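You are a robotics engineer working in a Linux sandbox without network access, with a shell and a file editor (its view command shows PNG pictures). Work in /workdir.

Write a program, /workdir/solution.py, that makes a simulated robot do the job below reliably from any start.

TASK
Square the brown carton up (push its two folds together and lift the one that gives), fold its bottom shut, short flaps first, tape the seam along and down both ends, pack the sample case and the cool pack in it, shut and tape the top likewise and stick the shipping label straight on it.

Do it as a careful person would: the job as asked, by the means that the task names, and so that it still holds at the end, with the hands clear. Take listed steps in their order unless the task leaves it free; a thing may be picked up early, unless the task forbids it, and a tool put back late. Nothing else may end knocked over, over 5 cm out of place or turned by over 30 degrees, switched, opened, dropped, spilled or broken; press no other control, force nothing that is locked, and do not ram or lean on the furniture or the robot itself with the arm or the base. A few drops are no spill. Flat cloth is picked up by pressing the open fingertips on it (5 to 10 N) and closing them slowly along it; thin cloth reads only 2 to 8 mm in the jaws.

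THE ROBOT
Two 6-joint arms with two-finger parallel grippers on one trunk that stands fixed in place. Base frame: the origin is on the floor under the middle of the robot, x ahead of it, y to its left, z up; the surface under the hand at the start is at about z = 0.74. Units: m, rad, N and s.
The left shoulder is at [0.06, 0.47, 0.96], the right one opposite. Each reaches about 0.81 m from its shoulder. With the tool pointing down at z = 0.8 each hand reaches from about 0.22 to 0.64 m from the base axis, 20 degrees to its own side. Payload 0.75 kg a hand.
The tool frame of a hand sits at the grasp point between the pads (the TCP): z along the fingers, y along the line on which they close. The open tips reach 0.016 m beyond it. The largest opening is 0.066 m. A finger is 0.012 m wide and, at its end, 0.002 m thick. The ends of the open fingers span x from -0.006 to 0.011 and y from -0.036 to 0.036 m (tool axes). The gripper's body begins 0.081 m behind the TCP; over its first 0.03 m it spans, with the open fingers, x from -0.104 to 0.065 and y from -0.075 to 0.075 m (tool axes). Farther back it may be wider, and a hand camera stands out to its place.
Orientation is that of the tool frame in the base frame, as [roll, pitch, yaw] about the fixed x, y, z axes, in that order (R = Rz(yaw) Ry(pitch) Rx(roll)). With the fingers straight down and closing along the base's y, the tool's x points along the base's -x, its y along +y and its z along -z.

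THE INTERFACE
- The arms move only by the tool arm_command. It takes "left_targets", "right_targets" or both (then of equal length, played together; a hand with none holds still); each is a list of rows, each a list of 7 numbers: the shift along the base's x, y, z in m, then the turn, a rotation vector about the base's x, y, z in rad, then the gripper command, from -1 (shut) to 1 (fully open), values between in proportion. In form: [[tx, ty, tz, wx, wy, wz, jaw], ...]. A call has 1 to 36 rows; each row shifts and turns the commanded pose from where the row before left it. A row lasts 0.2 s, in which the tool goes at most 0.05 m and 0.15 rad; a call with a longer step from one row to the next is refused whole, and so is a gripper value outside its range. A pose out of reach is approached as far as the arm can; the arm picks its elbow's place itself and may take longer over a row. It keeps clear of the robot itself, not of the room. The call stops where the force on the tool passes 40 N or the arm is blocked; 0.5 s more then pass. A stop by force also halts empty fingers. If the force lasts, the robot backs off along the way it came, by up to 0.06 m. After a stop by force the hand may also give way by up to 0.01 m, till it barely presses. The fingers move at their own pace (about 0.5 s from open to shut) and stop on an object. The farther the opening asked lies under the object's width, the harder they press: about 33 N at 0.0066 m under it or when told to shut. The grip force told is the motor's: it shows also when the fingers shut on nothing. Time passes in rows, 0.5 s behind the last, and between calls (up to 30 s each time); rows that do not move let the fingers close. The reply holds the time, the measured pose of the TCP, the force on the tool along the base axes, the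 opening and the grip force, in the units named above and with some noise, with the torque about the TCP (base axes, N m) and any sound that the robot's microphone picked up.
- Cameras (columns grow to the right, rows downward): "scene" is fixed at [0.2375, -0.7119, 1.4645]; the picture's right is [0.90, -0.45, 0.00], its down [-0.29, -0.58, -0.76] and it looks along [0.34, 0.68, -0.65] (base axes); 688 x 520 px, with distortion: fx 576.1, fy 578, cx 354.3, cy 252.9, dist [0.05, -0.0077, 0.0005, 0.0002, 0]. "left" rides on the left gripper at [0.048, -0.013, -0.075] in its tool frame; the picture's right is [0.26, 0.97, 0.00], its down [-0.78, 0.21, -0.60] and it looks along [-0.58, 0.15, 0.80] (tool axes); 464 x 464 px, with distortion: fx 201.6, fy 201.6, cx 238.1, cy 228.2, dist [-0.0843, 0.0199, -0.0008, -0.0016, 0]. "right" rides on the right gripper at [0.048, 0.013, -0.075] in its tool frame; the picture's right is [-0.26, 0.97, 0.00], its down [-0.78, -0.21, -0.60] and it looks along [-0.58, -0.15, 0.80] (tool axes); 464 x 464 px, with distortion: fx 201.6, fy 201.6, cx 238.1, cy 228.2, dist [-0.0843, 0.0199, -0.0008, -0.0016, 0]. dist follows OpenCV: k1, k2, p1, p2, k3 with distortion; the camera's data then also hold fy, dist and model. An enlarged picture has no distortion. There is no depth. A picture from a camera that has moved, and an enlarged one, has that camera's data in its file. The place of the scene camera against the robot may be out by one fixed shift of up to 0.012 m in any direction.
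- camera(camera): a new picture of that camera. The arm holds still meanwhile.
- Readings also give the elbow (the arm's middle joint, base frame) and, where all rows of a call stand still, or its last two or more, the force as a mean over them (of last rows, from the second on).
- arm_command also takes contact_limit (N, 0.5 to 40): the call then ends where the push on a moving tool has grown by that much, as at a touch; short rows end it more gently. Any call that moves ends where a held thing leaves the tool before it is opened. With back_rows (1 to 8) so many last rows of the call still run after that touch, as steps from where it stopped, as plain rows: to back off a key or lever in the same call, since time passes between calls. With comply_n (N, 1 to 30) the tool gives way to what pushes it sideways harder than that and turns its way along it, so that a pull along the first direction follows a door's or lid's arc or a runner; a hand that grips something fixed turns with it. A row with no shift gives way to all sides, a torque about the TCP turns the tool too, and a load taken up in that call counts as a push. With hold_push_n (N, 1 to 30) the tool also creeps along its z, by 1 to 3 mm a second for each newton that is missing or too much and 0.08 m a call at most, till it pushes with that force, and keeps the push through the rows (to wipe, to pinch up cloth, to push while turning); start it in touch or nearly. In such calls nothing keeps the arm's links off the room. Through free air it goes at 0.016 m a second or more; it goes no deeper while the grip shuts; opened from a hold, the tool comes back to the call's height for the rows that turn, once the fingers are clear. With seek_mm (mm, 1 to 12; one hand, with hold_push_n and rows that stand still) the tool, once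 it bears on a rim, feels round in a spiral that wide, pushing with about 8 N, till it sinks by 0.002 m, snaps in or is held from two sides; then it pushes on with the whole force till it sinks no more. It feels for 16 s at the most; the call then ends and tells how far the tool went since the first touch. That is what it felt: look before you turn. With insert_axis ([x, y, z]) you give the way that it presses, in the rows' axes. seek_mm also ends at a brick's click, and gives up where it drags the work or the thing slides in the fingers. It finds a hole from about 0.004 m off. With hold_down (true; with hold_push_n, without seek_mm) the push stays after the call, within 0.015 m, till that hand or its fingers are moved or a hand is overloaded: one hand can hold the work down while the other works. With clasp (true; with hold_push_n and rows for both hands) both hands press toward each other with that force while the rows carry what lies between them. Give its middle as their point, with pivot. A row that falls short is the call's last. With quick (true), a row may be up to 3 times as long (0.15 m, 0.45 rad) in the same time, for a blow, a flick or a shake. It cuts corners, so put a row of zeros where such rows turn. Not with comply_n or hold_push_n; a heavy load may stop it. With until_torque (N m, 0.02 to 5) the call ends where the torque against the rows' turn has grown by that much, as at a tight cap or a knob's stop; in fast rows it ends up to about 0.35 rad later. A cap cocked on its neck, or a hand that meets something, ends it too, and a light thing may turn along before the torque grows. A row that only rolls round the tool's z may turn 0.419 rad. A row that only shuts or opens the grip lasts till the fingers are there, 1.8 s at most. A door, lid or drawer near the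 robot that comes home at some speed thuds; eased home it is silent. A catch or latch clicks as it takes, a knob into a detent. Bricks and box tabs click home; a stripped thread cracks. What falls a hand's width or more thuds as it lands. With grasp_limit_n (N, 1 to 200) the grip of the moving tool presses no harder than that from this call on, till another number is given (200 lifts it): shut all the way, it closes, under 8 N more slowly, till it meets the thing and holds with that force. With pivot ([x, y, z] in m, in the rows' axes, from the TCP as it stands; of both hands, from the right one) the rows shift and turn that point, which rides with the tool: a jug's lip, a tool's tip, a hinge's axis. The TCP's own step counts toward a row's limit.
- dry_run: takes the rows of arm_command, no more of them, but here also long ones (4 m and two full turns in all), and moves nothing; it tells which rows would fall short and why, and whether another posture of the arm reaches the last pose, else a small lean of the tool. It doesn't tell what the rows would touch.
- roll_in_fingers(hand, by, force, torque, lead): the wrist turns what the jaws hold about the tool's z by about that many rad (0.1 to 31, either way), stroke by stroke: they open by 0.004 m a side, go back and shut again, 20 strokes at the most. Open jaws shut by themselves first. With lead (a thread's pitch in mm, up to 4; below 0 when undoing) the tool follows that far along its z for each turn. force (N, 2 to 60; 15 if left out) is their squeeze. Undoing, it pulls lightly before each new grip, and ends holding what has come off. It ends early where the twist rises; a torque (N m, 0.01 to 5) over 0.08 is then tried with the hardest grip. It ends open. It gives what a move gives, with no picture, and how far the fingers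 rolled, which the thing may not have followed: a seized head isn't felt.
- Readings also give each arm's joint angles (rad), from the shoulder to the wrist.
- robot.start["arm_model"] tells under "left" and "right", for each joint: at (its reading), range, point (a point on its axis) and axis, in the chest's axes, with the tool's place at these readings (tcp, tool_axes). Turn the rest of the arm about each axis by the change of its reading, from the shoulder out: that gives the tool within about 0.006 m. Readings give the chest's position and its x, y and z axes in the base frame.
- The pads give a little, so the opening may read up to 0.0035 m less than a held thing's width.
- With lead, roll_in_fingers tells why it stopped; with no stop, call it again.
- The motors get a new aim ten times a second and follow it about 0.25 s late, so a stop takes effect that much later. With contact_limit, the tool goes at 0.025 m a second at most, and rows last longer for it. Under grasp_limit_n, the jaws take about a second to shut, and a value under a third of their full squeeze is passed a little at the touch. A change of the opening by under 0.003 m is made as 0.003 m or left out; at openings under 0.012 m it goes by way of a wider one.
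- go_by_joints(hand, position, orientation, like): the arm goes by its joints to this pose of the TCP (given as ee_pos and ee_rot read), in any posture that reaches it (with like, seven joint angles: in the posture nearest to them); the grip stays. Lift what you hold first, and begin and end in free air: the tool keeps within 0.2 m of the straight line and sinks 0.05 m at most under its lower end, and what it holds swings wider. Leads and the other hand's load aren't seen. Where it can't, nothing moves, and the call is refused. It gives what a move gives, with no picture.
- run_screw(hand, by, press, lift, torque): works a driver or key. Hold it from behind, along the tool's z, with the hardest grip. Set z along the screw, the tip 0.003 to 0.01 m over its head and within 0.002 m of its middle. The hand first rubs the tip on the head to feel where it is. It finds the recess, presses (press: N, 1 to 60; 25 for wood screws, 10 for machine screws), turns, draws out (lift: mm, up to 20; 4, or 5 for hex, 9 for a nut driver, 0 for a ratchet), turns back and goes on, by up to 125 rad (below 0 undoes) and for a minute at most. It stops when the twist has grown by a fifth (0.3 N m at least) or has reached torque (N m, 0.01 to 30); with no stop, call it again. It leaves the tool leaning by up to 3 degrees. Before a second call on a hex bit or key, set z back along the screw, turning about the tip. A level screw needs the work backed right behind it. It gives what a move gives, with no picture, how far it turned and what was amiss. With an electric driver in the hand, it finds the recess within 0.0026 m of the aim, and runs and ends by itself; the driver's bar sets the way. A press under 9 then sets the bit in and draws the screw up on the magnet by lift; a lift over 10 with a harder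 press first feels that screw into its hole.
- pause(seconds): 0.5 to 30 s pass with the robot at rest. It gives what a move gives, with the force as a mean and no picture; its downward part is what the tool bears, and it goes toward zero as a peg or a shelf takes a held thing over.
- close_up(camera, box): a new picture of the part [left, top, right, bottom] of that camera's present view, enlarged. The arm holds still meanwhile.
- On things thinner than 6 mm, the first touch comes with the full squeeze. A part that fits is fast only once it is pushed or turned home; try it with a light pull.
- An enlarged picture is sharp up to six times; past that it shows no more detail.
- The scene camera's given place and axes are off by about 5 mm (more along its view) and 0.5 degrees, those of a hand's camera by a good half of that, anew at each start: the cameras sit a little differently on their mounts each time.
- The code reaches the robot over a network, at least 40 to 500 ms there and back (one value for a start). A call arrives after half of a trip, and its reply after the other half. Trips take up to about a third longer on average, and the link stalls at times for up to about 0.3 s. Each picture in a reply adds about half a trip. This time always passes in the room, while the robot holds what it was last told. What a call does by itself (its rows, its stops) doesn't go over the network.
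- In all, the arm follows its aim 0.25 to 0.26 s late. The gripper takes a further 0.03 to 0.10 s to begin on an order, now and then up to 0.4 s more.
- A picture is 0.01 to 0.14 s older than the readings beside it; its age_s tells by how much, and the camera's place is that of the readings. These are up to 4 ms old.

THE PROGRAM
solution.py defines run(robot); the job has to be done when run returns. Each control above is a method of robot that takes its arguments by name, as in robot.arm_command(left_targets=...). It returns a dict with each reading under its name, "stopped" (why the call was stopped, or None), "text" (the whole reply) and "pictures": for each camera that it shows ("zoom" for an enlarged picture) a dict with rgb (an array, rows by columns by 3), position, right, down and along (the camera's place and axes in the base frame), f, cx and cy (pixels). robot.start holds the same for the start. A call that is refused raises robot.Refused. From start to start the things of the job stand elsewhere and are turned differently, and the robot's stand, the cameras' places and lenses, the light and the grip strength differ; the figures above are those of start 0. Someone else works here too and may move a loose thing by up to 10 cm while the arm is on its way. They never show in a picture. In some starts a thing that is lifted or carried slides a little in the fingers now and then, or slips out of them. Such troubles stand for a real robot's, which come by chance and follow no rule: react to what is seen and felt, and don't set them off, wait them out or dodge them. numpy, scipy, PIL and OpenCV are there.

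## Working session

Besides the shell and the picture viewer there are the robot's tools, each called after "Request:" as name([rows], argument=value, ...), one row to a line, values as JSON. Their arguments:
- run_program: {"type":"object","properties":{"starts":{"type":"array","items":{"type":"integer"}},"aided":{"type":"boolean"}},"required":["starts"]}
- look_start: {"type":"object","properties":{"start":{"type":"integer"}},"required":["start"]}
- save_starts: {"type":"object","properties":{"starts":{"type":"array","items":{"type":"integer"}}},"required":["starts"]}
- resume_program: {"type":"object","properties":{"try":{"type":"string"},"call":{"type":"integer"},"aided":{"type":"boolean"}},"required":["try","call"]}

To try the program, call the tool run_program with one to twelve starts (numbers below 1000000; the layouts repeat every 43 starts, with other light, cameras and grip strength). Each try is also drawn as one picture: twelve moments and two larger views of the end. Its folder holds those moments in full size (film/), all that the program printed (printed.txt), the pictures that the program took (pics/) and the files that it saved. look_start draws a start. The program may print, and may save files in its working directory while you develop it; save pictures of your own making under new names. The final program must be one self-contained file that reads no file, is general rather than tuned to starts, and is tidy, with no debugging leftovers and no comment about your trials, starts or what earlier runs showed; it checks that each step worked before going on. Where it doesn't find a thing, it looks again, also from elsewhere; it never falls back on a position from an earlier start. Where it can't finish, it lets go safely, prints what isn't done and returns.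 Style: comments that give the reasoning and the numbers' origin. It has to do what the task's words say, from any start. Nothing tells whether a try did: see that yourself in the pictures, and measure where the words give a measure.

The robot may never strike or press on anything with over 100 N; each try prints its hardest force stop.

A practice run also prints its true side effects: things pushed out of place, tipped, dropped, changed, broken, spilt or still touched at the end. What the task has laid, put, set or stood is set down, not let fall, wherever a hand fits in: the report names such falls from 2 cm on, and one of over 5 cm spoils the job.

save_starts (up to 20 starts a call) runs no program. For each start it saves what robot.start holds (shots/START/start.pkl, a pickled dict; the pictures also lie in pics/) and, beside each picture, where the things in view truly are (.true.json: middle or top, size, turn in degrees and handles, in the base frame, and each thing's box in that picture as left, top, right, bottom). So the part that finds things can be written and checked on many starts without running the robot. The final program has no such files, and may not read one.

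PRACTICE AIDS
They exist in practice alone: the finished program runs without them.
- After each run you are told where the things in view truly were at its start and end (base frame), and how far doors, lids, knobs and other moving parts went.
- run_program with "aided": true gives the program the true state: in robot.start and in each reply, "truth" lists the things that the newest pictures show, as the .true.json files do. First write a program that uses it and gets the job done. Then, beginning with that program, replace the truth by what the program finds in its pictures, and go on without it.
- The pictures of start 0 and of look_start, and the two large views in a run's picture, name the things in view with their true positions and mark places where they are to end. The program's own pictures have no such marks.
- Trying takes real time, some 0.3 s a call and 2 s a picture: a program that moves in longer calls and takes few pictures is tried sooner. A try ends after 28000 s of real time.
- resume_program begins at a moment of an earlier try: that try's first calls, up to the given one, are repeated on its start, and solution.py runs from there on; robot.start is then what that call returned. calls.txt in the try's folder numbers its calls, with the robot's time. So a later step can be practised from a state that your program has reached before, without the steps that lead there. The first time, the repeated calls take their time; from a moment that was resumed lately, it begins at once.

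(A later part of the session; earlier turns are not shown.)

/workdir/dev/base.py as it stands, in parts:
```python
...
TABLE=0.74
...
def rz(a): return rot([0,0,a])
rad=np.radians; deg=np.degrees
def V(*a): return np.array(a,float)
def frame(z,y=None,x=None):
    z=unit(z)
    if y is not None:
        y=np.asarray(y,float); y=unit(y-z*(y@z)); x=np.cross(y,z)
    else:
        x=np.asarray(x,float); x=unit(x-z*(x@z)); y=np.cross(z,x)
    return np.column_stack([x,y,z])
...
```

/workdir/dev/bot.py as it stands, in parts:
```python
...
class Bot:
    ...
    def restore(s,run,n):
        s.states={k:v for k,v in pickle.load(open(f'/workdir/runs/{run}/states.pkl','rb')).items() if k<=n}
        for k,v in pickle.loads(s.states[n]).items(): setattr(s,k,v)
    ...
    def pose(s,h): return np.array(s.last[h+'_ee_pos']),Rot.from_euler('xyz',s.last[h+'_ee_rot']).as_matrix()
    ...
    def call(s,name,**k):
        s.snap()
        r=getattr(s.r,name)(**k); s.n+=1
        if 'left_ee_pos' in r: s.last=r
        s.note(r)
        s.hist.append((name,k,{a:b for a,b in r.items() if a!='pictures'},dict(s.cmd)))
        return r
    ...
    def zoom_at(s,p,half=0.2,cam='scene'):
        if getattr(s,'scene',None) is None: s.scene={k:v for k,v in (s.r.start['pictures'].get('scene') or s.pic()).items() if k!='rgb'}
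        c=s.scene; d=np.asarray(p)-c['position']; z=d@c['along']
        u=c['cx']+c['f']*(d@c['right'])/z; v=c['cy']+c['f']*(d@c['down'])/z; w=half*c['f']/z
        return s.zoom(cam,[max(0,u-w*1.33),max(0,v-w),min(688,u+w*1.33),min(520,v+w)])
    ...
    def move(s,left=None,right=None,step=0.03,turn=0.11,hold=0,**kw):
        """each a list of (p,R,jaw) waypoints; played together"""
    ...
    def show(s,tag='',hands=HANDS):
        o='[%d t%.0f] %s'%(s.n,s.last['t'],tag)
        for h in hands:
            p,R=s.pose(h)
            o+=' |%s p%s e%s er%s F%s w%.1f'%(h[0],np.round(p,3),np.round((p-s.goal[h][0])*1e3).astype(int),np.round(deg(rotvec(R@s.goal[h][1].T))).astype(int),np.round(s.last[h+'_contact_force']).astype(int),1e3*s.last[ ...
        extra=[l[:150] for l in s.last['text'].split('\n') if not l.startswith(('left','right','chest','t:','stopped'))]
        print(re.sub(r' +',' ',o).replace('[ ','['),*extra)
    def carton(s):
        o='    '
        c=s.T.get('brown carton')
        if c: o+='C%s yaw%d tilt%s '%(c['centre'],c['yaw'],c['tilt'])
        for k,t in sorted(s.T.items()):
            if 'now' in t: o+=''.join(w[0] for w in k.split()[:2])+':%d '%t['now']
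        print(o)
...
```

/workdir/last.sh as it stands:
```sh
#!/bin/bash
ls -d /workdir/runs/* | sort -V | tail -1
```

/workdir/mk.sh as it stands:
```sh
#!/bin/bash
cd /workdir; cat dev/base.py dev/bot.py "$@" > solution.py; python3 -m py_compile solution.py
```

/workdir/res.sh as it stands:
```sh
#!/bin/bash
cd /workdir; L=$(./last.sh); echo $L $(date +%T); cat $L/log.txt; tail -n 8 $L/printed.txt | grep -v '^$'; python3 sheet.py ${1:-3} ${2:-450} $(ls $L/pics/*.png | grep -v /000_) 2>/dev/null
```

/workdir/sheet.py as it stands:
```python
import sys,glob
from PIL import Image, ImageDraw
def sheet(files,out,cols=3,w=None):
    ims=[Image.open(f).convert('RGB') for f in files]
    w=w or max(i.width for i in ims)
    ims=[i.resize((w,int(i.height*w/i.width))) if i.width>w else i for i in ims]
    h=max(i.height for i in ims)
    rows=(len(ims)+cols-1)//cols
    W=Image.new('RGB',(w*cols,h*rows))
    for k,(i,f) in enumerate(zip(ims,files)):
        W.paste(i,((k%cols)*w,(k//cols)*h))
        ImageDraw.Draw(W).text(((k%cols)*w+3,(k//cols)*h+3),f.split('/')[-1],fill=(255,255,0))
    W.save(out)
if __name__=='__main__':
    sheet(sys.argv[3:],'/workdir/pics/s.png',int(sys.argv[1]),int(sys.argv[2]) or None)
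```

Request:
run_program(starts=[24], aided=true)

```text
start 24: the program ran to its end; ended at 44 s after 22 calls; force stops 0; side effects: none; picture: runs/017_start24/film.png
truly, at the start (base frame, m): brown carton middle [0.367, -0.028, 0.742], turned -90.0 degrees; sample case middle [0.414, 0.22, 0.771], turned -90.0 degrees; brown carton inside top [0.322, -0.028, 0.816], turned -90.0 degrees; cool pack middle [0.31, 0.22, 0.761], turned -90.0 degrees; shipping label middle [0.536, 0.19, 0.815], turned -90.0 degrees; brown carton left wall middle [0.367, 0.005, 0.748], turned to 2.0 degrees (shut 90.0, open 0.0); brown carton left bottom flap middle [0.283, 0.005, 0.748], turned to 0.0 degrees (shut 90.0, open 0.0); brown carton front bottom flap middle [0.279, -0.028, 0.742], turned to 0.0 degrees (shut 90.0, open 0.0); brown carton back wall middle [0.367, -0.173, 0.751], turned to 178.0 degrees (shut 90.0, open 0.0); brown carton left top flap middle [0.451, 0.005, 0.748], turned to 0.0 degrees (shut 90.0, open 0.0); brown carton back bottom flap middle [0.279, -0.173, 0.751], turned to 0.0 degrees (shut 90.0, open 0.0); brown carton front top flap middle [0.455, -0.028, 0.742], turned to 0.0 degrees (shut 90.0, open 0.0); brown carton back top flap middle [0.455, -0.173, 0.751], turned to 0.0 degrees (shut 90.0, open 0.0); cold goods tray middle [0.362, 0.22, 0.748], turned -90.0 degrees; label feeder middle [0.562, 0.19, 0.777], turned -90.0 degrees; red tape gun middle [0.407, -0.4, 0.769], turned 0.0 degrees
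truly, at the end (base frame, m): brown carton middle [0.375, -0.07, 0.742], turned -92.0 degrees; sample case middle [0.414, 0.22, 0.771], turned -90.0 degrees; brown carton inside top [0.331, -0.069, 0.816], turned -92.0 degrees; cool pack middle [0.31, 0.22, 0.761], turned -90.0 degrees; shipping label middle [0.536, 0.19, 0.815], turned -90.0 degrees; brown carton back wall middle [0.371, -0.198, 0.814], turned to 151.8 degrees (shut 90.0, open 0.0); brown carton back top flap middle [0.459, -0.201, 0.814], turned to 0.0 degrees (shut 90.0, open 0.0); brown carton back bottom flap middle [0.284, -0.195, 0.814], turned to 0.0 degrees (shut 90.0, open 0.0); brown carton right wall middle [0.37, -0.24, 0.776], turned to 28.2 degrees (shut 90.0, open 0.0); brown carton right top flap middle [0.454, -0.243, 0.776], turned to 0.0 degrees (shut 90.0, open 0.0); brown carton right bottom flap middle [0.286, -0.237, 0.776], turned to 0.1 degrees (shut 90.0, open 0.0); cold goods tray middle [0.362, 0.22, 0.748], turned -90.0 degrees; red tape gun middle [0.407, -0.4, 0.769], turned 0.0 degrees; label feeder middle [0.562, 0.19, 0.777], turned -90.0 degrees; brown carton left wall middle [0.377, -0.028, 0.78], turned to 28.2 degrees (shut 90.0, open 0.0); brown carton front top flap middle [0.463, -0.073, 0.742], turned to -0.0 degrees (shut 90.0, open 0.0)
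truly, parts that move: brown carton left wall turns from 90 (shut) to 0 (open) degrees: 2 at the start, 2 to 84.1 on the way, 28.2 at the end; brown carton left bottom flap turns from 90 (shut) to 0 (open) degrees: 0 at the start, 0 to 0.1 on the way, 0.1 at the end; brown carton front bottom flap turns from 90 (shut) to 0 (open) degrees: 0 at the start, 0 to 0 on the way, -0 at the end; brown carton back wall turns from 90 (shut) to 0 (open) degrees: 178 at the start, 95.9 to 178 on the way, 151.8 at the end; brown carton left top flap turns from 90 (shut) to 0 (open) degrees: 0 at the start, 0 to 0.1 on the way, 0.1 at the end; brown carton back bottom flap turns from 90 (shut) to 0 (open) degrees: 0 at the start, 0 to 0 on the way, 0 at the end; brown carton front top flap turns from 90 (shut) to 0 (open) degrees: 0 at the start, 0 to 0 on the way, -0 at the end; brown carton back top flap turns from 90 (shut) to 0 (open) degrees: 0 at the start, 0 to 0 on the way, 0 at the end
```

```bash
cd /workdir && ./res.sh 3 420 | grep -v STOP | sed 's/er\[[^]]*\]//g'
```

```text
/workdir/runs/017_start24 06:59:33
[3 t6] over |l p[0.367 0.097 0.773] e[0 1 -2]  F[0 0 2] w0.0 |r p[0.365 -0.27 0.786] e[-2 -1 -1]  F[2 0 3] w65.9
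[5 t10] down |l p[0.367 0.097 0.757] e[0 2 0]  F[1 0 0] w0.0 |r p[0.365 -0.269 0.769] e[-2 -1 0]  F[1 0 4] w65.8
0.0021649180674254698 0.0017030407442062412
[6 t12] up |l p[0.367 0.097 0.757] e[0 2 0]  F[0 -1 0] w0.0 |r p[0.372 -0.264 0.781] e[4 0 3]  F[-2 -2 2] w65.9
[7 t14] in |l p[0.37 0.1 0.757] e[3 5 0]  F[0 3 -1] w0.0 |r p[0.373 -0.239 0.78 ] e[6 -8 2]  F[-4 -6 2] w65.9
    C[0.369, -0.013, 0.742] yaw-90 tilt0 bb:0 bt:0 bw:178 fb:0 ft:0 lb:0 lt:0 lw:2 
-0.12252767770678931 0.2360033617060494 [0.236  0.0058 0.0108]
[8 t15] squeeze |l p[0.371 0.1 0.757] e[4 0 0]  F[4 4 -3] w0.0 |r p[0.368 -0.239 0.78 ] e[1 0 2]  F[5 -5 -5] w65.9
[9 t16] 10 |l p[0.371 0.101 0.757] e[4 1 0]  F[5 9 -4] w0.0 |r p[0.368 -0.237 0.8 ] e[1 0 2]  F[0 -15 -3] w65.9
    C[0.368, -0.013, 0.746] yaw-91 tilt2 bb:0 bt:0 bw:174 fb:0 ft:0 lb:0 lt:0 lw:6 
[10 t19] 40 |l p[0.37 0.102 0.757] e[3 2 0]  F[3 1 -3] w0.0 |r p[0.366 -0.202 0.869] e[-1 4 3]  F[-1 -4 -5] w65.9
    C[0.367, -0.012, 0.742] yaw-91 tilt0 bb:0 bt:0 bw:138 fb:0 ft:0 lb:0 lt:0 lw:41 
[11 t21] 80 |l p[0.371 0.005 0.767] e[4 0 3]  F[-3 6 2] w0.0 |r p[0.366 -0.22 0.915] e[-1 0 0]  F[-1 -2 -3] w65.9
    C[0.368, -0.114, 0.75] yaw-92 tilt5 bb:0 bt:0 bw:95 fb:0 ft:0 lb:0 lt:0 lw:84 rb:0 rt:0 rw:84 
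[13 t26] left off |l p[0.372 0.276 1.01 ] e[5 -2 5]  F[4 -1 1] w0.0 |r p[0.366 -0.219 0.917] e[-1 1 1]  F[0 0 -2] w65.9
    C[0.375, -0.07, 0.742] yaw-92 tilt0 bb:0 bt:0 bw:151 fb:0 ft:0 lb:0 lw:28 rb:0 rt:0 rw:28 
[14 t27] 100 |l p[0.371 0.276 1.009] e[4 -1 4]  F[4 -2 1] w0.0 |r p[0.369 -0.173 0.914] e[2 -4 -2]  F[-4 -3 0] w65.9
    C[0.375, -0.07, 0.742] yaw-92 tilt0 bb:0 bt:0 bw:151 fb:0 ft:0 lb:0 lt:0 lw:28 
[16 t29] 120 |l p[0.371 0.276 1.009] e[4 -1 4]  F[4 -2 0] w0.0 |r p[0.371 -0.128 0.897] e[4 -6 -2]  F[-3 -3 0] w65.9
    C[0.375, -0.07, 0.742] yaw-92 tilt0 bb:0 bt:0 bw:151 fb:0 ft:0 lb:0 lt:0 lw:28 
[18 t31] 135 |l p[0.37 0.277 1.009] e[3 -1 4]  F[4 -1 0] w0.0 |r p[0.374 -0.1 0.874] e[7 -8 -1]  F[-4 -4 1] w65.9
    C[0.375, -0.07, 0.742] yaw-92 tilt0 bb:0 bt:0 bw:151 fb:0 ft:0 lb:0 lt:0 lw:28 
[20 t38] back |l p[0.37 0.277 1.009] e[3 -1 4]  F[3 -2 0] w0.0 |r p[0.369 -0.303 1.023] e[2 1 6]  F[0 1 -4] w65.9
    C[0.375, -0.07, 0.742] yaw-92 tilt0 bb:0 bt:0 bw:151 fb:0 ft:0 lb:0 lt:0 lw:28 
    C[0.375, -0.07, 0.742] yaw-92 tilt0 bb:0 bt:0 bw:151 fb:0 ft:0 lb:0 lt:0 lw:28 
```

View /workdir/pics/s.png

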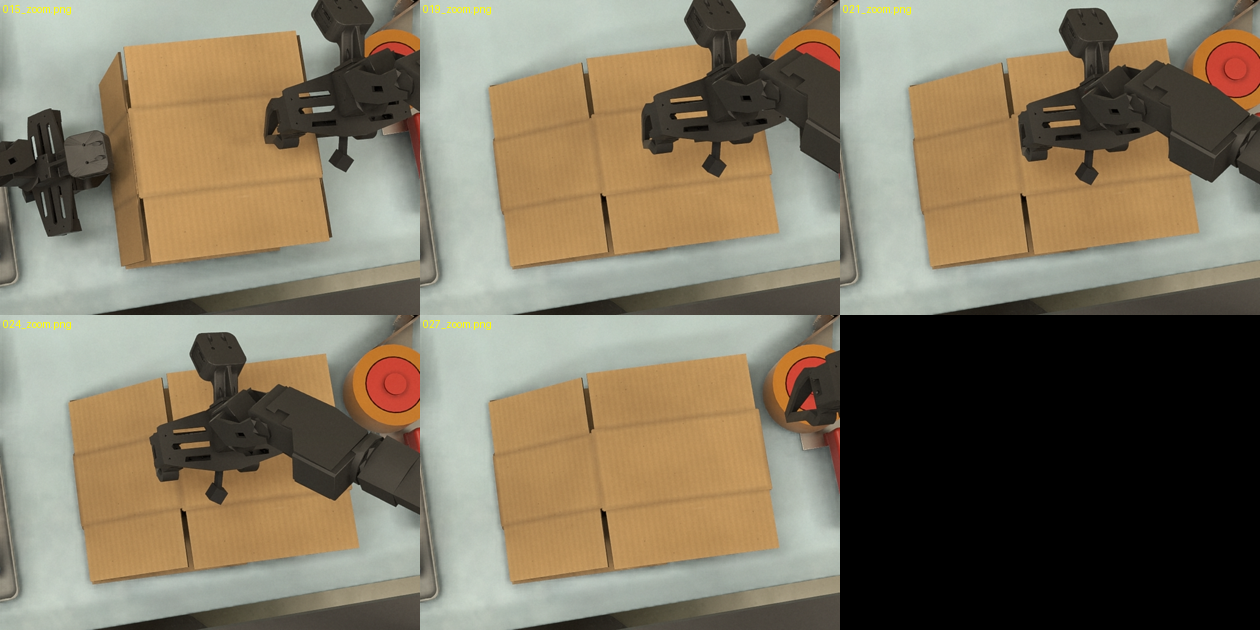

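```bash
cd /workdir && cat > dev/e8.py <<'EOF'
def main(b):
    b.restore('017_start24',11)
    C=V(.367,-.028,TABLE); Rc=rz(rad(-90))
    P=lambda x,y,z: C+Rc@V(x,y,z)
    def L(x,z,t,F=(0,0)):
        t=rad(t); R=Rc@frame([np.sin(t),0,-np.cos(t)],y=[0,1,0]); return (P(x,0,z)-0.016*R[:,2],R,-1,Rc@V(F[0],0,F[1]))
    def Rr(x,z,F=(0,0),t=22):
        t=rad(t); R=Rc@frame([-np.sin(t),0,-np.cos(t)],x=[0,-1,0]); return (P(x,0,z)-0.016*R[:,2]-.033*(Rc@V(np.cos(t),0,-np.sin(t))),R,1,Rc@V(F[0],0,F[1]))
    def loc(h,w): return Rc.T@(b.pose(h)[0]-w[0])
    x,_,z=loc('right',Rr(0,0)); print(x,z)
    b.move(right=Rr(x,z-.04),contact_limit=6); b.show('hook'); b.carton()
    x,_,z=loc('right',Rr(0,0)); print(x,z); W=.145; t0=rad(180-b.T['back wall']['now'])
    b.move(left=[L(-.04,.02,40),L(-.06,.2,30),L(-.3,.25,20)]); b.show('left off'); b.carton()
    def at(th,down=0):
        th=rad(th); return Rr(x+W*(np.cos(th)-np.cos(t0))-.024*(1/np.tan(th)-1/np.tan(t0)),z+W*(np.sin(th)-np.sin(t0)),(0,-down))
    for ths in ([90,100],[110,120],[130,140]):
        b.move(right=[at(t,5) for t in ths],step=0.01); b.show(str(ths[-1])); b.zoom_at(P(.1,0,.05)); b.carton()
    b.call('pause',seconds=3); b.carton()
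    for ths in ([130,120],[110,100],[90,80]):
        b.move(right=[(at(t)[0]+V(0,0,.006),)+at(t)[1:] for t in ths],step=0.01); b.show(str(ths[-1])); b.carton()
    b.move(right=[Rr(.3,.15),Rr(.3,.25)],step=0.01); b.show('back'); b.zoom_at(P(.1,0,.05)); b.carton()
    for i in range(1): b.call('pause',seconds=5); b.carton()
EOF
./mk.sh dev/e8.py
```

```text
(no output)
```

Request:
resume_program(try="017_start24", call=11, aided=true)

```text
start 24: the program ran to its end; ended at 51 s after 15 calls; force stops 0; side effects: none; picture: runs/018_start24/film.png
truly, at the start (base frame, m): brown carton middle [0.367, -0.028, 0.742], turned -90.0 degrees; sample case middle [0.414, 0.22, 0.771], turned -90.0 degrees; brown carton inside top [0.322, -0.028, 0.816], turned -90.0 degrees; cool pack middle [0.31, 0.22, 0.761], turned -90.0 degrees; shipping label middle [0.536, 0.19, 0.815], turned -90.0 degrees; brown carton left wall middle [0.367, 0.005, 0.748], turned to 2.0 degrees (shut 90.0, open 0.0); brown carton left bottom flap middle [0.283, 0.005, 0.748], turned to 0.0 degrees (shut 90.0, open 0.0); brown carton front bottom flap middle [0.279, -0.028, 0.742], turned to 0.0 degrees (shut 90.0, open 0.0); brown carton back wall middle [0.367, -0.173, 0.751], turned to 178.0 degrees (shut 90.0, open 0.0); brown carton left top flap middle [0.451, 0.005, 0.748], turned to 0.0 degrees (shut 90.0, open 0.0); brown carton back bottom flap middle [0.279, -0.173, 0.751], turned to 0.0 degrees (shut 90.0, open 0.0); brown carton front top flap middle [0.455, -0.028, 0.742], turned to 0.0 degrees (shut 90.0, open 0.0); brown carton back top flap middle [0.455, -0.173, 0.751], turned to 0.0 degrees (shut 90.0, open 0.0); cold goods tray middle [0.362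, 0.22, 0.748], turned -90.0 degrees; label feeder middle [0.562, 0.19, 0.777], turned -90.0 degrees; red tape gun middle [0.407, -0.4, 0.769], turned 0.0 degrees
truly, at the end (base frame, m): brown carton middle [0.372, -0.059, 0.742], turned -90.0 degrees; sample case middle [0.414, 0.22, 0.771], turned -90.0 degrees; brown carton inside top [0.328, -0.059, 0.816], turned -90.0 degrees; cool pack middle [0.31, 0.22, 0.761], turned -90.0 degrees; shipping label middle [0.536, 0.19, 0.815], turned -90.0 degrees; brown carton back wall middle [0.373, -0.184, 0.82], turned to 149.3 degrees (shut 90.0, open 0.0); brown carton back bottom flap middle [0.285, -0.184, 0.82], turned to 0.0 degrees (shut 90.0, open 0.0); brown carton back top flap middle [0.46, -0.184, 0.82], turned to 0.0 degrees (shut 90.0, open 0.0); brown carton right wall middle [0.373, -0.228, 0.779], turned to 30.7 degrees (shut 90.0, open 0.0); brown carton right bottom flap middle [0.289, -0.228, 0.779], turned to 0.5 degrees (shut 90.0, open 0.0); brown carton right top flap middle [0.457, -0.227, 0.78], turned to 0.9 degrees (shut 90.0, open 0.0); cold goods tray middle [0.362, 0.22, 0.748], turned -90.0 degrees; red tape gun middle [0.407, -0.4, 0.769], turned 0.0 degrees; label feeder middle [0.562, 0.19, 0.777], turned -90.0 degrees; brown carton left wall middle [0.372, -0.016, 0.782], turned to 30.7 degrees (shut 90.0, open 0.0); brown carton front bottom flap middle [0.285, -0.06, 0.742], turned to 0.5 degrees (shut 90.0, open 0.0)
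truly, parts that move: brown carton left wall turns from 90 (shut) to 0 (open) degrees: 2 at the start, 2 to 84.2 on the way, 30.7 at the end; brown carton left bottom flap turns from 90 (shut) to 0 (open) degrees: 0 at the start, 0 to 0.2 on the way, 0.2 at the end; brown carton front bottom flap turns from 90 (shut) to 0 (open) degrees: 0 at the start, 0 to 0.5 on the way, 0.5 at the end; brown carton back wall turns from 90 (shut) to 0 (open) degrees: 178 at the start, 95.8 to 178 on the way, 149.3 at the end; brown carton left top flap turns from 90 (shut) to 0 (open) degrees: 0 at the start, 0 to 0.2 on the way, 0.2 at the end; brown carton back bottom flap turns from 90 (shut) to 0 (open) degrees: 0 at the start, 0 to 0 on the way, 0 at the end; brown carton front top flap turns from 90 (shut) to 0 (open) degrees: 0 at the start, 0 to 0 on the way, -0 at the end; brown carton back top flap turns from 90 (shut) to 0 (open) degrees: 0 at the start, 0 to 0 on the way, 0 at the end
```

```bash
cd /workdir && ./res.sh 4 330 | grep -v STOP | sed 's/er\[[^]]*\]//g'
```

```text
/workdir/runs/018_start24 07:01:45
0.2168033617060494 0.1482030407442062
[12 t23] hook |l p[0.372 0.004 0.768] e[5 0 3]  F[0 1 0] w0.0 |r p[0.368 -0.221 0.915] e[1 -1 0]  F[-1 -4 2] w65.9
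    C[0.369, -0.114, 0.751] yaw-92 tilt5 bb:0 bt:0 bw:95 fb:0 ft:0 lb:0 lt:0 lw:84 
0.2174033617060494 0.14770304074420626
[13 t27] left off |l p[0.375 0.284 1.009] e[8 7 4]  F[5 -3 -1] w0.0 |r p[0.367 -0.219 0.915] e[0 1 0]  F[-1 -1 -1] w65.9
    C[0.372, -0.059, 0.742] yaw-90 tilt0 bb:0 bt:0 bw:149 fb:0 ft:0 lb:0 lt:0 lw:30 
[14 t28] 100 |l p[0.374 0.285 1.009] e[8 7 4]  F[5 -1 0] w0.0 |r p[0.367 -0.191 0.914] e[0 -3 1]  F[-3 -3 0] w65.9
    C[0.372, -0.059, 0.742] yaw-90 tilt0 bb:0 bt:0 bw:149 fb:0 ft:0 lb:0 lt:0 lw:30 
[16 t30] 120 |l p[0.374 0.285 1.009] e[7 7 4]  F[4 -2 0] w0.0 |r p[0.368 -0.152 0.896] e[1 -2 0]  F[-4 -3 1] w65.9
    C[0.372, -0.059, 0.742] yaw-90 tilt0 bb:0 bt:0 bw:149 fb:0 ft:0 lb:0 lt:0 lw:30 
[18 t32] 140 |l p[0.374 0.285 1.008] e[7 8 3]  F[4 -2 0] w0.0 |r p[0.368 -0.129 0.862] e[1 -3 -2]  F[-4 -4 1] w65.9
    C[0.372, -0.059, 0.742] yaw-90 tilt0 bb:0 bt:0 bw:149 fb:0 ft:0 lb:0 lt:0 lw:30 
    C[0.372, -0.059, 0.742] yaw-90 tilt0 bb:0 bt:0 bw:149 fb:0 ft:0 lb:0 lt:0 lw:30 
[21 t38] 120 |l p[0.373 0.285 1.008] e[6 8 3]  F[3 -1 -1] w0.0 |r p[0.371 -0.152 0.905] e[4 -2 3]  F[5 3 -2] w65.9
    C[0.372, -0.059, 0.742] yaw-90 tilt0 bb:0 bt:0 bw:149 fb:0 ft:0 lb:0 lt:0 lw:30 
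[22 t40] 100 |l p[0.373 0.286 1.009] e[6 8 4]  F[2 -1 -2] w0.0 |r p[0.37 -0.188 0.925] e[2 0 5]  F[4 4 0] w65.9
    C[0.372, -0.059, 0.742] yaw-90 tilt0 bb:0 bt:0 bw:149 fb:0 ft:0 lb:0 lt:0 lw:30 
[23 t42] 80 |l p[0.373 0.286 1.009] e[6 8 4]  F[3 -1 0] w0.0 |r p[0.369 -0.229 0.924] e[2 0 5]  F[4 2 -2] w65.9
    C[0.372, -0.059, 0.742] yaw-90 tilt0 bb:0 bt:0 bw:149 fb:0 ft:0 lb:0 lt:0 lw:30 
[24 t46] back |l p[0.373 0.286 1.009] e[6 9 4]  F[2 -1 -1] w0.0 |r p[0.371 -0.304 1.023] e[4 0 6]  F[0 0 -3] w65.9
    C[0.372, -0.059, 0.742] yaw-90 tilt0 bb:0 bt:0 bw:149 fb:0 ft:0 lb:0 lt:0 lw:30 
    C[0.372, -0.059, 0.742] yaw-90 tilt0 bb:0 bt:0 bw:149 fb:0 ft:0 lb:0 lt:0 lw:30 
```

View /workdir/pics/s.png

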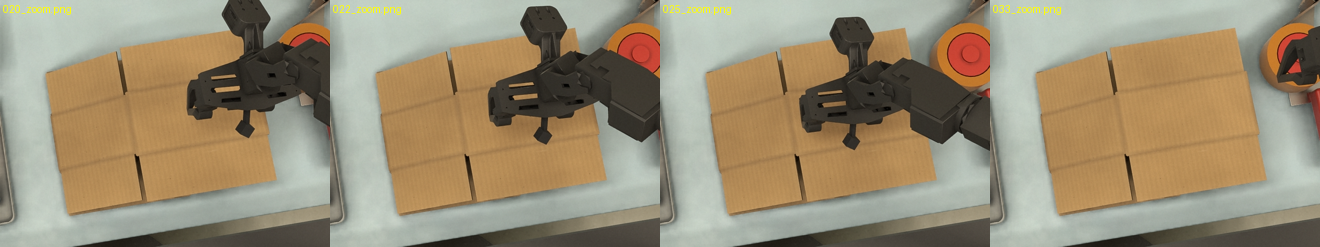

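```bash
cd /workdir && sed -i 's/b.move(right=Rr(x,z-.04),contact_limit=6)/b.move(right=Rr(x+.003,z-.023,(0,-5)),step=.005)/' dev/e8.py && ./mk.sh dev/e8.py
```

```text
(no output)
```

Request:
resume_program(try="017_start24", call=11, aided=true)

```text
start 24: the program ran to its end; ended at 52 s after 15 calls; force stops 1, the hardest at 47 N; side effects: none; picture: runs/019_start24/film.png
truly, at the start (base frame, m): brown carton middle [0.367, -0.028, 0.742], turned -90.0 degrees; sample case middle [0.414, 0.22, 0.771], turned -90.0 degrees; brown carton inside top [0.322, -0.028, 0.816], turned -90.0 degrees; cool pack middle [0.31, 0.22, 0.761], turned -90.0 degrees; shipping label middle [0.536, 0.19, 0.815], turned -90.0 degrees; brown carton left wall middle [0.367, 0.005, 0.748], turned to 2.0 degrees (shut 90.0, open 0.0); brown carton left bottom flap middle [0.283, 0.005, 0.748], turned to 0.0 degrees (shut 90.0, open 0.0); brown carton front bottom flap middle [0.279, -0.028, 0.742], turned to 0.0 degrees (shut 90.0, open 0.0); brown carton back wall middle [0.367, -0.173, 0.751], turned to 178.0 degrees (shut 90.0, open 0.0); brown carton left top flap middle [0.451, 0.005, 0.748], turned to 0.0 degrees (shut 90.0, open 0.0); brown carton back bottom flap middle [0.279, -0.173, 0.751], turned to 0.0 degrees (shut 90.0, open 0.0); brown carton front top flap middle [0.455, -0.028, 0.742], turned to 0.0 degrees (shut 90.0, open 0.0); brown carton back top flap middle [0.455, -0.173, 0.751], turned to 0.0 degrees (shut 90.0, open 0.0); cold goods tray middle [0.362, 0.22, 0.748], turned -90.0 degrees; label feeder middle [0.562, 0.19, 0.777], turned -90.0 degrees; red tape gun middle [0.407, -0.4, 0.769], turned 0.0 degrees
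truly, at the end (base frame, m): brown carton middle [0.372, -0.064, 0.742], turned -92.0 degrees; sample case middle [0.414, 0.22, 0.771], turned -90.0 degrees; brown carton inside top [0.328, -0.062, 0.816], turned -92.0 degrees; cool pack middle [0.31, 0.22, 0.761], turned -90.0 degrees; shipping label middle [0.536, 0.19, 0.815], turned -90.0 degrees; brown carton back wall middle [0.368, -0.185, 0.825], turned to 146.9 degrees (shut 90.0, open 0.0); brown carton back top flap middle [0.456, -0.188, 0.825], turned to 0.0 degrees (shut 90.0, open 0.0); brown carton back bottom flap middle [0.281, -0.182, 0.825], turned to 0.0 degrees (shut 90.0, open 0.0); brown carton right wall middle [0.367, -0.23, 0.782], turned to 33.1 degrees (shut 90.0, open 0.0); brown carton right top flap middle [0.45, -0.233, 0.782], turned to -0.0 degrees (shut 90.0, open 0.0); brown carton right bottom flap middle [0.283, -0.227, 0.782], turned to -0.0 degrees (shut 90.0, open 0.0); cold goods tray middle [0.362, 0.22, 0.748], turned -90.0 degrees; red tape gun middle [0.407, -0.4, 0.769], turned 0.0 degrees; label feeder middle [0.562, 0.19, 0.777], turned -90.0 degrees; brown carton left wall middle [0.374, -0.018, 0.785], turned to 33.1 degrees (shut 90.0, open 0.0); brown carton front top flap middle [0.46, -0.067, 0.742], turned to 0.2 degrees (shut 90.0, open 0.0)
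truly, parts that move: brown carton left wall turns from 90 (shut) to 0 (open) degrees: 2 at the start, 2 to 85.6 on the way, 33.1 at the end; brown carton left bottom flap turns from 90 (shut) to 0 (open) degrees: 0 at the start, 0 to 0 on the way, 0 at the end; brown carton front bottom flap turns from 90 (shut) to 0 (open) degrees: 0 at the start, 0 to 0 on the way, 0 at the end; brown carton back wall turns from 90 (shut) to 0 (open) degrees: 178 at the start, 94.4 to 178 on the way, 146.9 at the end; brown carton left top flap turns from 90 (shut) to 0 (open) degrees: 0 at the start, 0 to 0 on the way, 0 at the end; brown carton back bottom flap turns from 90 (shut) to 0 (open) degrees: 0 at the start, 0 to 0 on the way, 0 at the end; brown carton front top flap turns from 90 (shut) to 0 (open) degrees: 0 at the start, 0 to 0.2 on the way, 0.2 at the end; brown carton back top flap turns from 90 (shut) to 0 (open) degrees: 0 at the start, 0 to 0 on the way, 0 at the end
```

```bash
cd /workdir && ./res.sh 4 330 | grep -v STOP | sed 's/er\[[^]]*\]//g; s/|l[^|]*//'
```

```text
/workdir/runs/019_start24 07:02:46
0.2168033617060494 0.1482030407442062
[12 t23] hook |r p[0.369 -0.218 0.916] e[0 0 0]  F[0 -3 7] w65.9 stops so far: 1, the hardest at 47 N
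    C[0.37, -0.114, 0.751] yaw-92 tilt5 bb:0 bt:0 bw:94 fb:0 ft:0 lb:0 lt:0 lw:85 rb:0 rt:0 rw:85 
0.21460336170604938 0.14880304074420625
[13 t27] left off |r p[0.369 -0.219 0.916] e[0 -1 0]  F[1 0 -1] w65.9 stops so far: 1, the hardest at 47 N
    C[0.372, -0.064, 0.742] yaw-92 tilt0 bb:0 bt:0 bw:146 fb:0 ft:0 lt:0 lw:33 rb:0 rt:0 rw:33 
[14 t29] 100 |r p[0.367 -0.189 0.916] e[0 -2 2]  F[-4 -3 0] w65.9 stops so far: 1, the hardest at 47 N
    C[0.372, -0.064, 0.742] yaw-92 tilt0 bb:0 bt:0 bw:146 fb:0 ft:0 lb:0 lt:0 lw:33 rb:0 rt:0 rw:33 
[16 t31] 120 |r p[0.367 -0.151 0.898] e[0 -1 1]  F[-4 -3 1] w65.9 stops so far: 1, the hardest at 47 N
    C[0.372, -0.064, 0.742] yaw-92 tilt0 bb:0 bt:0 bw:146 fb:0 ft:0 lb:0 lt:0 lw:33 rb:0 rt:0 rw:33 
[18 t32] 140 |r p[0.367 -0.129 0.864] e[0 -2 -1]  F[-4 -3 1] w65.9 stops so far: 1, the hardest at 47 N
    C[0.372, -0.064, 0.742] yaw-92 tilt0 bb:0 bt:0 bw:146 fb:0 ft:0 lb:0 lt:0 lw:33 rb:0 rt:0 rw:33 
    C[0.372, -0.064, 0.742] yaw-92 tilt0 bb:0 bt:0 bw:146 fb:0 ft:0 lb:0 lt:0 lw:33 rb:0 rt:0 rw:33 
[21 t38] 120 |r p[0.369 -0.151 0.907] e[2 -1 4]  F[4 3 -2] w65.9 stops so far: 1, the hardest at 47 N
    C[0.372, -0.064, 0.742] yaw-92 tilt0 bb:0 bt:0 bw:146 fb:0 ft:0 lb:0 lt:0 lw:33 rb:0 rt:0 rw:33 
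[22 t40] 100 |r p[0.369 -0.187 0.927] e[2 1 6]  F[4 4 0] w65.9 stops so far: 1, the hardest at 47 N
    C[0.372, -0.064, 0.742] yaw-92 tilt0 bb:0 bt:0 bw:146 fb:0 ft:0 lb:0 lt:0 lw:33 rb:0 rt:0 rw:33 
[23 t42] 80 |r p[0.368 -0.228 0.927] e[1 2 7]  F[5 3 0] w65.9 stops so far: 1, the hardest at 47 N
    C[0.372, -0.064, 0.742] yaw-92 tilt0 bb:0 bt:0 bw:146 fb:0 ft:0 lt:0 lw:33 rb:0 rt:0 rw:33 
[24 t46] back |r p[0.37 -0.303 1.024] e[3 0 7]  F[0 0 -3] w65.9 stops so far: 1, the hardest at 47 N
    C[0.372, -0.064, 0.742] yaw-92 tilt0 bb:0 bt:0 bw:146 ft:0 lw:33 rb:0 rt:0 rw:33 
    C[0.372, -0.064, 0.742] yaw-92 tilt0 bb:0 bt:0 bw:146 ft:0 lw:33 rb:0 rt:0 rw:33 
```

View /workdir/pics/s.png

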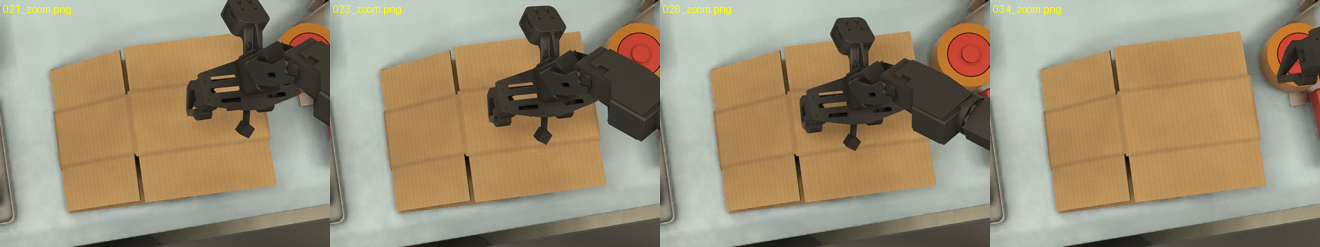

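```bash
cd /workdir && sed -i 's/b.move(right=Rr(x+.003,z-.023,(0,-5)),step=.005)/b.move(right=Rr(x,z-.002,(0,-6)),left=L(-.03,.003,38),step=.005)/; s/-.024\*(1\/np.tan(th)-1\/np.tan(t0))//; s/z+W\*(np.sin(th)-np.sin(t0)),(0,-down))/z-.002+W*(np.sin(th)-np.sin(t0)),(-down*np.cos(th),-down*np.sin(th)))/; s/L(-.04,.02,40),L(-.06/L(-.05,.006,38),L(-.06/; s/V(0,0,.006)/V(0,0,.002)/' dev/e8.py && ./mk.sh dev/e8.py
```

```text
(no output)
```

Request:
resume_program(try="017_start24", call=11, aided=true)

```text
start 24: the program ran to its end; ended at 52 s after 15 calls; force stops 0; side effects: none; picture: runs/020_start24/film.png
truly, at the start (base frame, m): brown carton middle [0.367, -0.028, 0.742], turned -90.0 degrees; sample case middle [0.414, 0.22, 0.771], turned -90.0 degrees; brown carton inside top [0.322, -0.028, 0.816], turned -90.0 degrees; cool pack middle [0.31, 0.22, 0.761], turned -90.0 degrees; shipping label middle [0.536, 0.19, 0.815], turned -90.0 degrees; brown carton left wall middle [0.367, 0.005, 0.748], turned to 2.0 degrees (shut 90.0, open 0.0); brown carton left bottom flap middle [0.283, 0.005, 0.748], turned to 0.0 degrees (shut 90.0, open 0.0); brown carton front bottom flap middle [0.279, -0.028, 0.742], turned to 0.0 degrees (shut 90.0, open 0.0); brown carton back wall middle [0.367, -0.173, 0.751], turned to 178.0 degrees (shut 90.0, open 0.0); brown carton left top flap middle [0.451, 0.005, 0.748], turned to 0.0 degrees (shut 90.0, open 0.0); brown carton back bottom flap middle [0.279, -0.173, 0.751], turned to 0.0 degrees (shut 90.0, open 0.0); brown carton front top flap middle [0.455, -0.028, 0.742], turned to 0.0 degrees (shut 90.0, open 0.0); brown carton back top flap middle [0.455, -0.173, 0.751], turned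 to 0.0 degrees (shut 90.0, open 0.0); cold goods tray middle [0.362, 0.22, 0.748], turned -90.0 degrees; label feeder middle [0.562, 0.19, 0.777], turned -90.0 degrees; red tape gun middle [0.407, -0.4, 0.769], turned 0.0 degrees
truly, at the end (base frame, m): brown carton middle [0.37, -0.064, 0.742], turned -88.0 degrees; sample case middle [0.414, 0.22, 0.771], turned -90.0 degrees; brown carton inside top [0.325, -0.065, 0.816], turned -88.0 degrees; cool pack middle [0.31, 0.22, 0.761], turned -90.0 degrees; shipping label middle [0.536, 0.19, 0.815], turned -90.0 degrees; brown carton back wall middle [0.373, -0.191, 0.814], turned to 151.7 degrees (shut 90.0, open 0.0); brown carton back bottom flap middle [0.286, -0.194, 0.814], turned to 0.0 degrees (shut 90.0, open 0.0); brown carton back top flap middle [0.461, -0.189, 0.814], turned to 0.0 degrees (shut 90.0, open 0.0); brown carton right wall middle [0.374, -0.234, 0.776], turned to 28.3 degrees (shut 90.0, open 0.0); brown carton right bottom flap middle [0.291, -0.235, 0.777], turned to 0.5 degrees (shut 90.0, open 0.0); brown carton right top flap middle [0.458, -0.231, 0.777], turned to 0.8 degrees (shut 90.0, open 0.0); cold goods tray middle [0.362, 0.22, 0.748], turned -90.0 degrees; red tape gun middle [0.407, -0.4, 0.769], turned 0.0 degrees; label feeder middle [0.562, 0.19, 0.777], turned -90.0 degrees; brown carton left wall middle [0.369, -0.022, 0.78], turned to 28.3 degrees (shut 90.0, open 0.0); brown carton front bottom flap middle [0.282, -0.066, 0.742], turned to 0.6 degrees (shut 90.0, open 0.0)
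truly, parts that move: brown carton left wall turns from 90 (shut) to 0 (open) degrees: 2 at the start, 2 to 83.9 on the way, 28.3 at the end; brown carton left bottom flap turns from 90 (shut) to 0 (open) degrees: 0 at the start, 0 to 0.1 on the way, 0.1 at the end; brown carton front bottom flap turns from 90 (shut) to 0 (open) degrees: 0 at the start, 0 to 0.6 on the way, 0.6 at the end; brown carton back wall turns from 90 (shut) to 0 (open) degrees: 178 at the start, 96.1 to 178 on the way, 151.7 at the end; brown carton left top flap turns from 90 (shut) to 0 (open) degrees: 0 at the start, 0 to 0.1 on the way, 0.1 at the end; brown carton back bottom flap turns from 90 (shut) to 0 (open) degrees: 0 at the start, 0 to 0 on the way, 0 at the end; brown carton front top flap turns from 90 (shut) to 0 (open) degrees: 0 at the start, 0 to 0 on the way, 0 at the end; brown carton back top flap turns from 90 (shut) to 0 (open) degrees: 0 at the start, 0 to 0 on the way, 0 at the end
```

```bash
cd /workdir && ./res.sh 4 330 | grep -v STOP | sed 's/er\[[^]]*\]//g; s/|l[^|]*//'
```

```text
/workdir/runs/020_start24 07:04:01
0.2168033617060494 0.1482030407442062
[12 t23] hook |r p[0.369 -0.224 0.915] e[2 -4 1]  F[4 -1 2] w65.9
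    C[0.37, -0.108, 0.747] yaw-91 tilt2 bb:0 bt:0 bw:102 fb:0 ft:0 lb:0 lt:0 lw:77 rb:0 rt:0 rw:77 
0.2209033617060494 0.14750304074420617
[13 t27] left off |r p[0.369 -0.224 0.914] e[2 -4 1]  F[2 1 0] w65.9
    C[0.37, -0.064, 0.742] yaw-88 tilt0 bb:0 bt:0 bw:151 fb:0 ft:0 lb:0 lw:28 rb:0 rt:0 rw:28 
[14 t28] 100 |r p[0.368 -0.171 0.912] e[1 -3 -2]  F[-3 -3 0] w65.9
    C[0.37, -0.064, 0.742] yaw-88 tilt0 bb:0 bt:0 bw:151 fb:0 ft:0 lb:0 lt:0 lw:28 rb:0 rt:0 rw:28 
[16 t30] 120 |r p[0.372 -0.128 0.893] e[5 -8 -4]  F[-4 -3 1] w65.9
    C[0.37, -0.064, 0.742] yaw-88 tilt0 bb:0 bt:0 bw:151 fb:0 ft:0 lb:0 lt:0 lw:28 rb:0 rt:0 rw:28 
[18 t32] 140 |r p[0.375 -0.093 0.862] e[8 -11 -2]  F[-4 -4 1] w65.9
    C[0.37, -0.064, 0.742] yaw-88 tilt0 bb:0 bt:0 bw:151 fb:0 ft:0 lb:0 lt:0 lw:28 rb:0 rt:0 rw:28 
    C[0.37, -0.064, 0.742] yaw-88 tilt0 bb:0 bt:0 bw:151 fb:0 ft:0 lb:0 lt:0 lw:28 rb:0 rt:0 rw:28 
[21 t38] 120 |r p[0.369 -0.121 0.902] e[2 -1 4]  F[5 4 -1] w65.9
    C[0.37, -0.064, 0.742] yaw-88 tilt0 bb:0 bt:0 bw:151 fb:0 ft:0 lb:0 lt:0 lw:28 rb:0 rt:0 rw:28 
[22 t40] 100 |r p[0.368 -0.168 0.92 ] e[1 -1 4]  F[5 4 -2] w65.9
    C[0.37, -0.064, 0.742] yaw-88 tilt0 bb:0 bt:0 bw:151 fb:0 ft:0 lb:0 lt:0 lw:28 rb:0 rt:0 rw:28 
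[23 t42] 80 |r p[0.368 -0.218 0.919] e[1 -1 3]  F[5 4 0] w65.9
    C[0.37, -0.064, 0.742] yaw-88 tilt0 bb:0 bt:0 bw:151 fb:0 ft:0 lb:0 lw:28 rb:0 rt:0 rw:28 
[24 t46] back |r p[0.369 -0.304 1.022] e[2 -1 5]  F[0 0 -3] w65.9
    C[0.37, -0.064, 0.742] yaw-88 tilt0 bb:0 bt:0 bw:151 fb:0 lw:28 rb:0 rt:0 rw:28 
    C[0.37, -0.064, 0.742] yaw-88 tilt0 bb:0 bt:0 bw:151 fb:0 lw:28 rb:0 rt:0 rw:28 
```

View /workdir/pics/s.png

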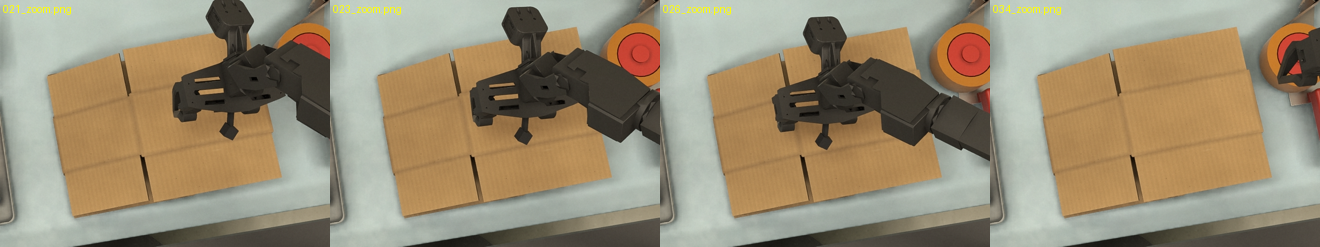

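```bash
cd /workdir && cat > dev/e8.py <<'EOF'
def main(b):
    b.restore('017_start24',11)
    C=V(.367,-.028,TABLE); Rc=rz(rad(-90))
    P=lambda x,y,z: C+Rc@V(x,y,z)
    def L(x,z,t,F=(0,0)):
        t=rad(t); R=Rc@frame([np.sin(t),0,-np.cos(t)],y=[0,1,0]); return (P(x,0,z)-0.016*R[:,2],R,-1,Rc@V(F[0],0,F[1]))
    def Rr(x,z,F=(0,0),t=22):
        t=rad(t); R=Rc@frame([-np.sin(t),0,-np.cos(t)],x=[0,-1,0]); return (P(x,0,z)-0.016*R[:,2]-.033*(Rc@V(np.cos(t),0,-np.sin(t))),R,1,Rc@V(F[0],0,F[1]))
    def loc(h,w): return Rc.T@(b.pose(h)[0]-w[0])
    x,_,z=loc('right',Rr(0,0)); xl,_,zl=loc('left',L(0,0,40)); print(x,z,xl,zl)
    for i in range(3): b.call('pause',seconds=15); b.show(); b.carton()
    for k in range(1,8):
        b.move(left=L(xl-.012*k,.004,40-3*k),step=.005); b.show(); b.carton()
    b.move(right=[Rr(x+.04,.17)],step=0.01); b.show('back'); b.carton()
    for i in range(2): b.call('pause',seconds=10); b.carton()
EOF
./mk.sh dev/e8.py
```

```text
(no output)
```

Request:
resume_program(try="017_start24", call=11, aided=true)

```text
start 24: the program ran to its end; ended at 99 s after 13 calls; force stops 0; side effects: none; picture: runs/021_start24/film.png
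truly, at the start (base frame, m): brown carton middle [0.367, -0.028, 0.742], turned -90.0 degrees; sample case middle [0.414, 0.22, 0.771], turned -90.0 degrees; brown carton inside top [0.322, -0.028, 0.816], turned -90.0 degrees; cool pack middle [0.31, 0.22, 0.761], turned -90.0 degrees; shipping label middle [0.536, 0.19, 0.815], turned -90.0 degrees; brown carton left wall middle [0.367, 0.005, 0.748], turned to 2.0 degrees (shut 90.0, open 0.0); brown carton left bottom flap middle [0.283, 0.005, 0.748], turned to 0.0 degrees (shut 90.0, open 0.0); brown carton front bottom flap middle [0.279, -0.028, 0.742], turned to 0.0 degrees (shut 90.0, open 0.0); brown carton back wall middle [0.367, -0.173, 0.751], turned to 178.0 degrees (shut 90.0, open 0.0); brown carton left top flap middle [0.451, 0.005, 0.748], turned to 0.0 degrees (shut 90.0, open 0.0); brown carton back bottom flap middle [0.279, -0.173, 0.751], turned to 0.0 degrees (shut 90.0, open 0.0); brown carton front top flap middle [0.455, -0.028, 0.742], turned to 0.0 degrees (shut 90.0, open 0.0); brown carton back top flap middle [0.455, -0.173, 0.751], turned to 0.0 degrees (shut 90.0, open 0.0); cold goods tray middle [0.362, 0.22, 0.748], turned -90.0 degrees; label feeder middle [0.562, 0.19, 0.777], turned -90.0 degrees; red tape gun middle [0.407, -0.4, 0.769], turned 0.0 degrees
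truly, at the end (base frame, m): brown carton middle [0.37, -0.083, 0.742], turned -89.0 degrees; sample case middle [0.414, 0.22, 0.771], turned -90.0 degrees; brown carton inside top [0.326, -0.084, 0.816], turned -89.0 degrees; cool pack middle [0.31, 0.22, 0.761], turned -90.0 degrees; shipping label middle [0.536, 0.19, 0.815], turned -90.0 degrees; brown carton left wall middle [0.37, -0.033, 0.79], turned to 38.6 degrees (shut 90.0, open 0.0); brown carton back wall middle [0.372, -0.196, 0.836], turned to 141.4 degrees (shut 90.0, open 0.0); cold goods tray middle [0.362, 0.22, 0.748], turned -90.0 degrees; brown carton left top flap middle [0.453, -0.032, 0.79], turned to 0.0 degrees (shut 90.0, open 0.0); brown carton back bottom flap middle [0.284, -0.197, 0.836], turned to 0.0 degrees (shut 90.0, open 0.0); brown carton left bottom flap middle [0.286, -0.035, 0.79], turned to 0.0 degrees (shut 90.0, open 0.0); brown carton right wall middle [0.372, -0.246, 0.787], turned to 38.6 degrees (shut 90.0, open 0.0); brown carton back top flap middle [0.459, -0.195, 0.836], turned to 0.0 degrees (shut 90.0, open 0.0); brown carton right bottom flap middle [0.289, -0.247, 0.787], turned to -0.0 degrees (shut 90.0, open 0.0); brown carton right top flap middle [0.456, -0.245, 0.787], turned to -0.0 degrees (shut 90.0, open 0.0); brown carton front top flap middle [0.458, -0.082, 0.742], turned to 0.3 degrees (shut 90.0, open 0.0)
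truly, parts that move: brown carton left wall turns from 90 (shut) to 0 (open) degrees: 2 at the start, 2 to 84.7 on the way, 38.6 at the end; brown carton left bottom flap turns from 90 (shut) to 0 (open) degrees: 0 at the start, 0 to 0 on the way, 0 at the end; brown carton front bottom flap turns from 90 (shut) to 0 (open) degrees: 0 at the start, 0 to 0.7 on the way, 0.7 at the end; brown carton back wall turns from 90 (shut) to 0 (open) degrees: 178 at the start, 95.3 to 178 on the way, 141.4 at the end; brown carton left top flap turns from 90 (shut) to 0 (open) degrees: 0 at the start, 0 to 0 on the way, 0 at the end; brown carton back bottom flap turns from 90 (shut) to 0 (open) degrees: 0 at the start, 0 to 0 on the way, 0 at the end; brown carton front top flap turns from 90 (shut) to 0 (open) degrees: 0 at the start, 0 to 0.3 on the way, 0.3 at the end; brown carton back top flap turns from 90 (shut) to 0 (open) degrees: 0 at the start, 0 to 0 on the way, 0 at the end
```

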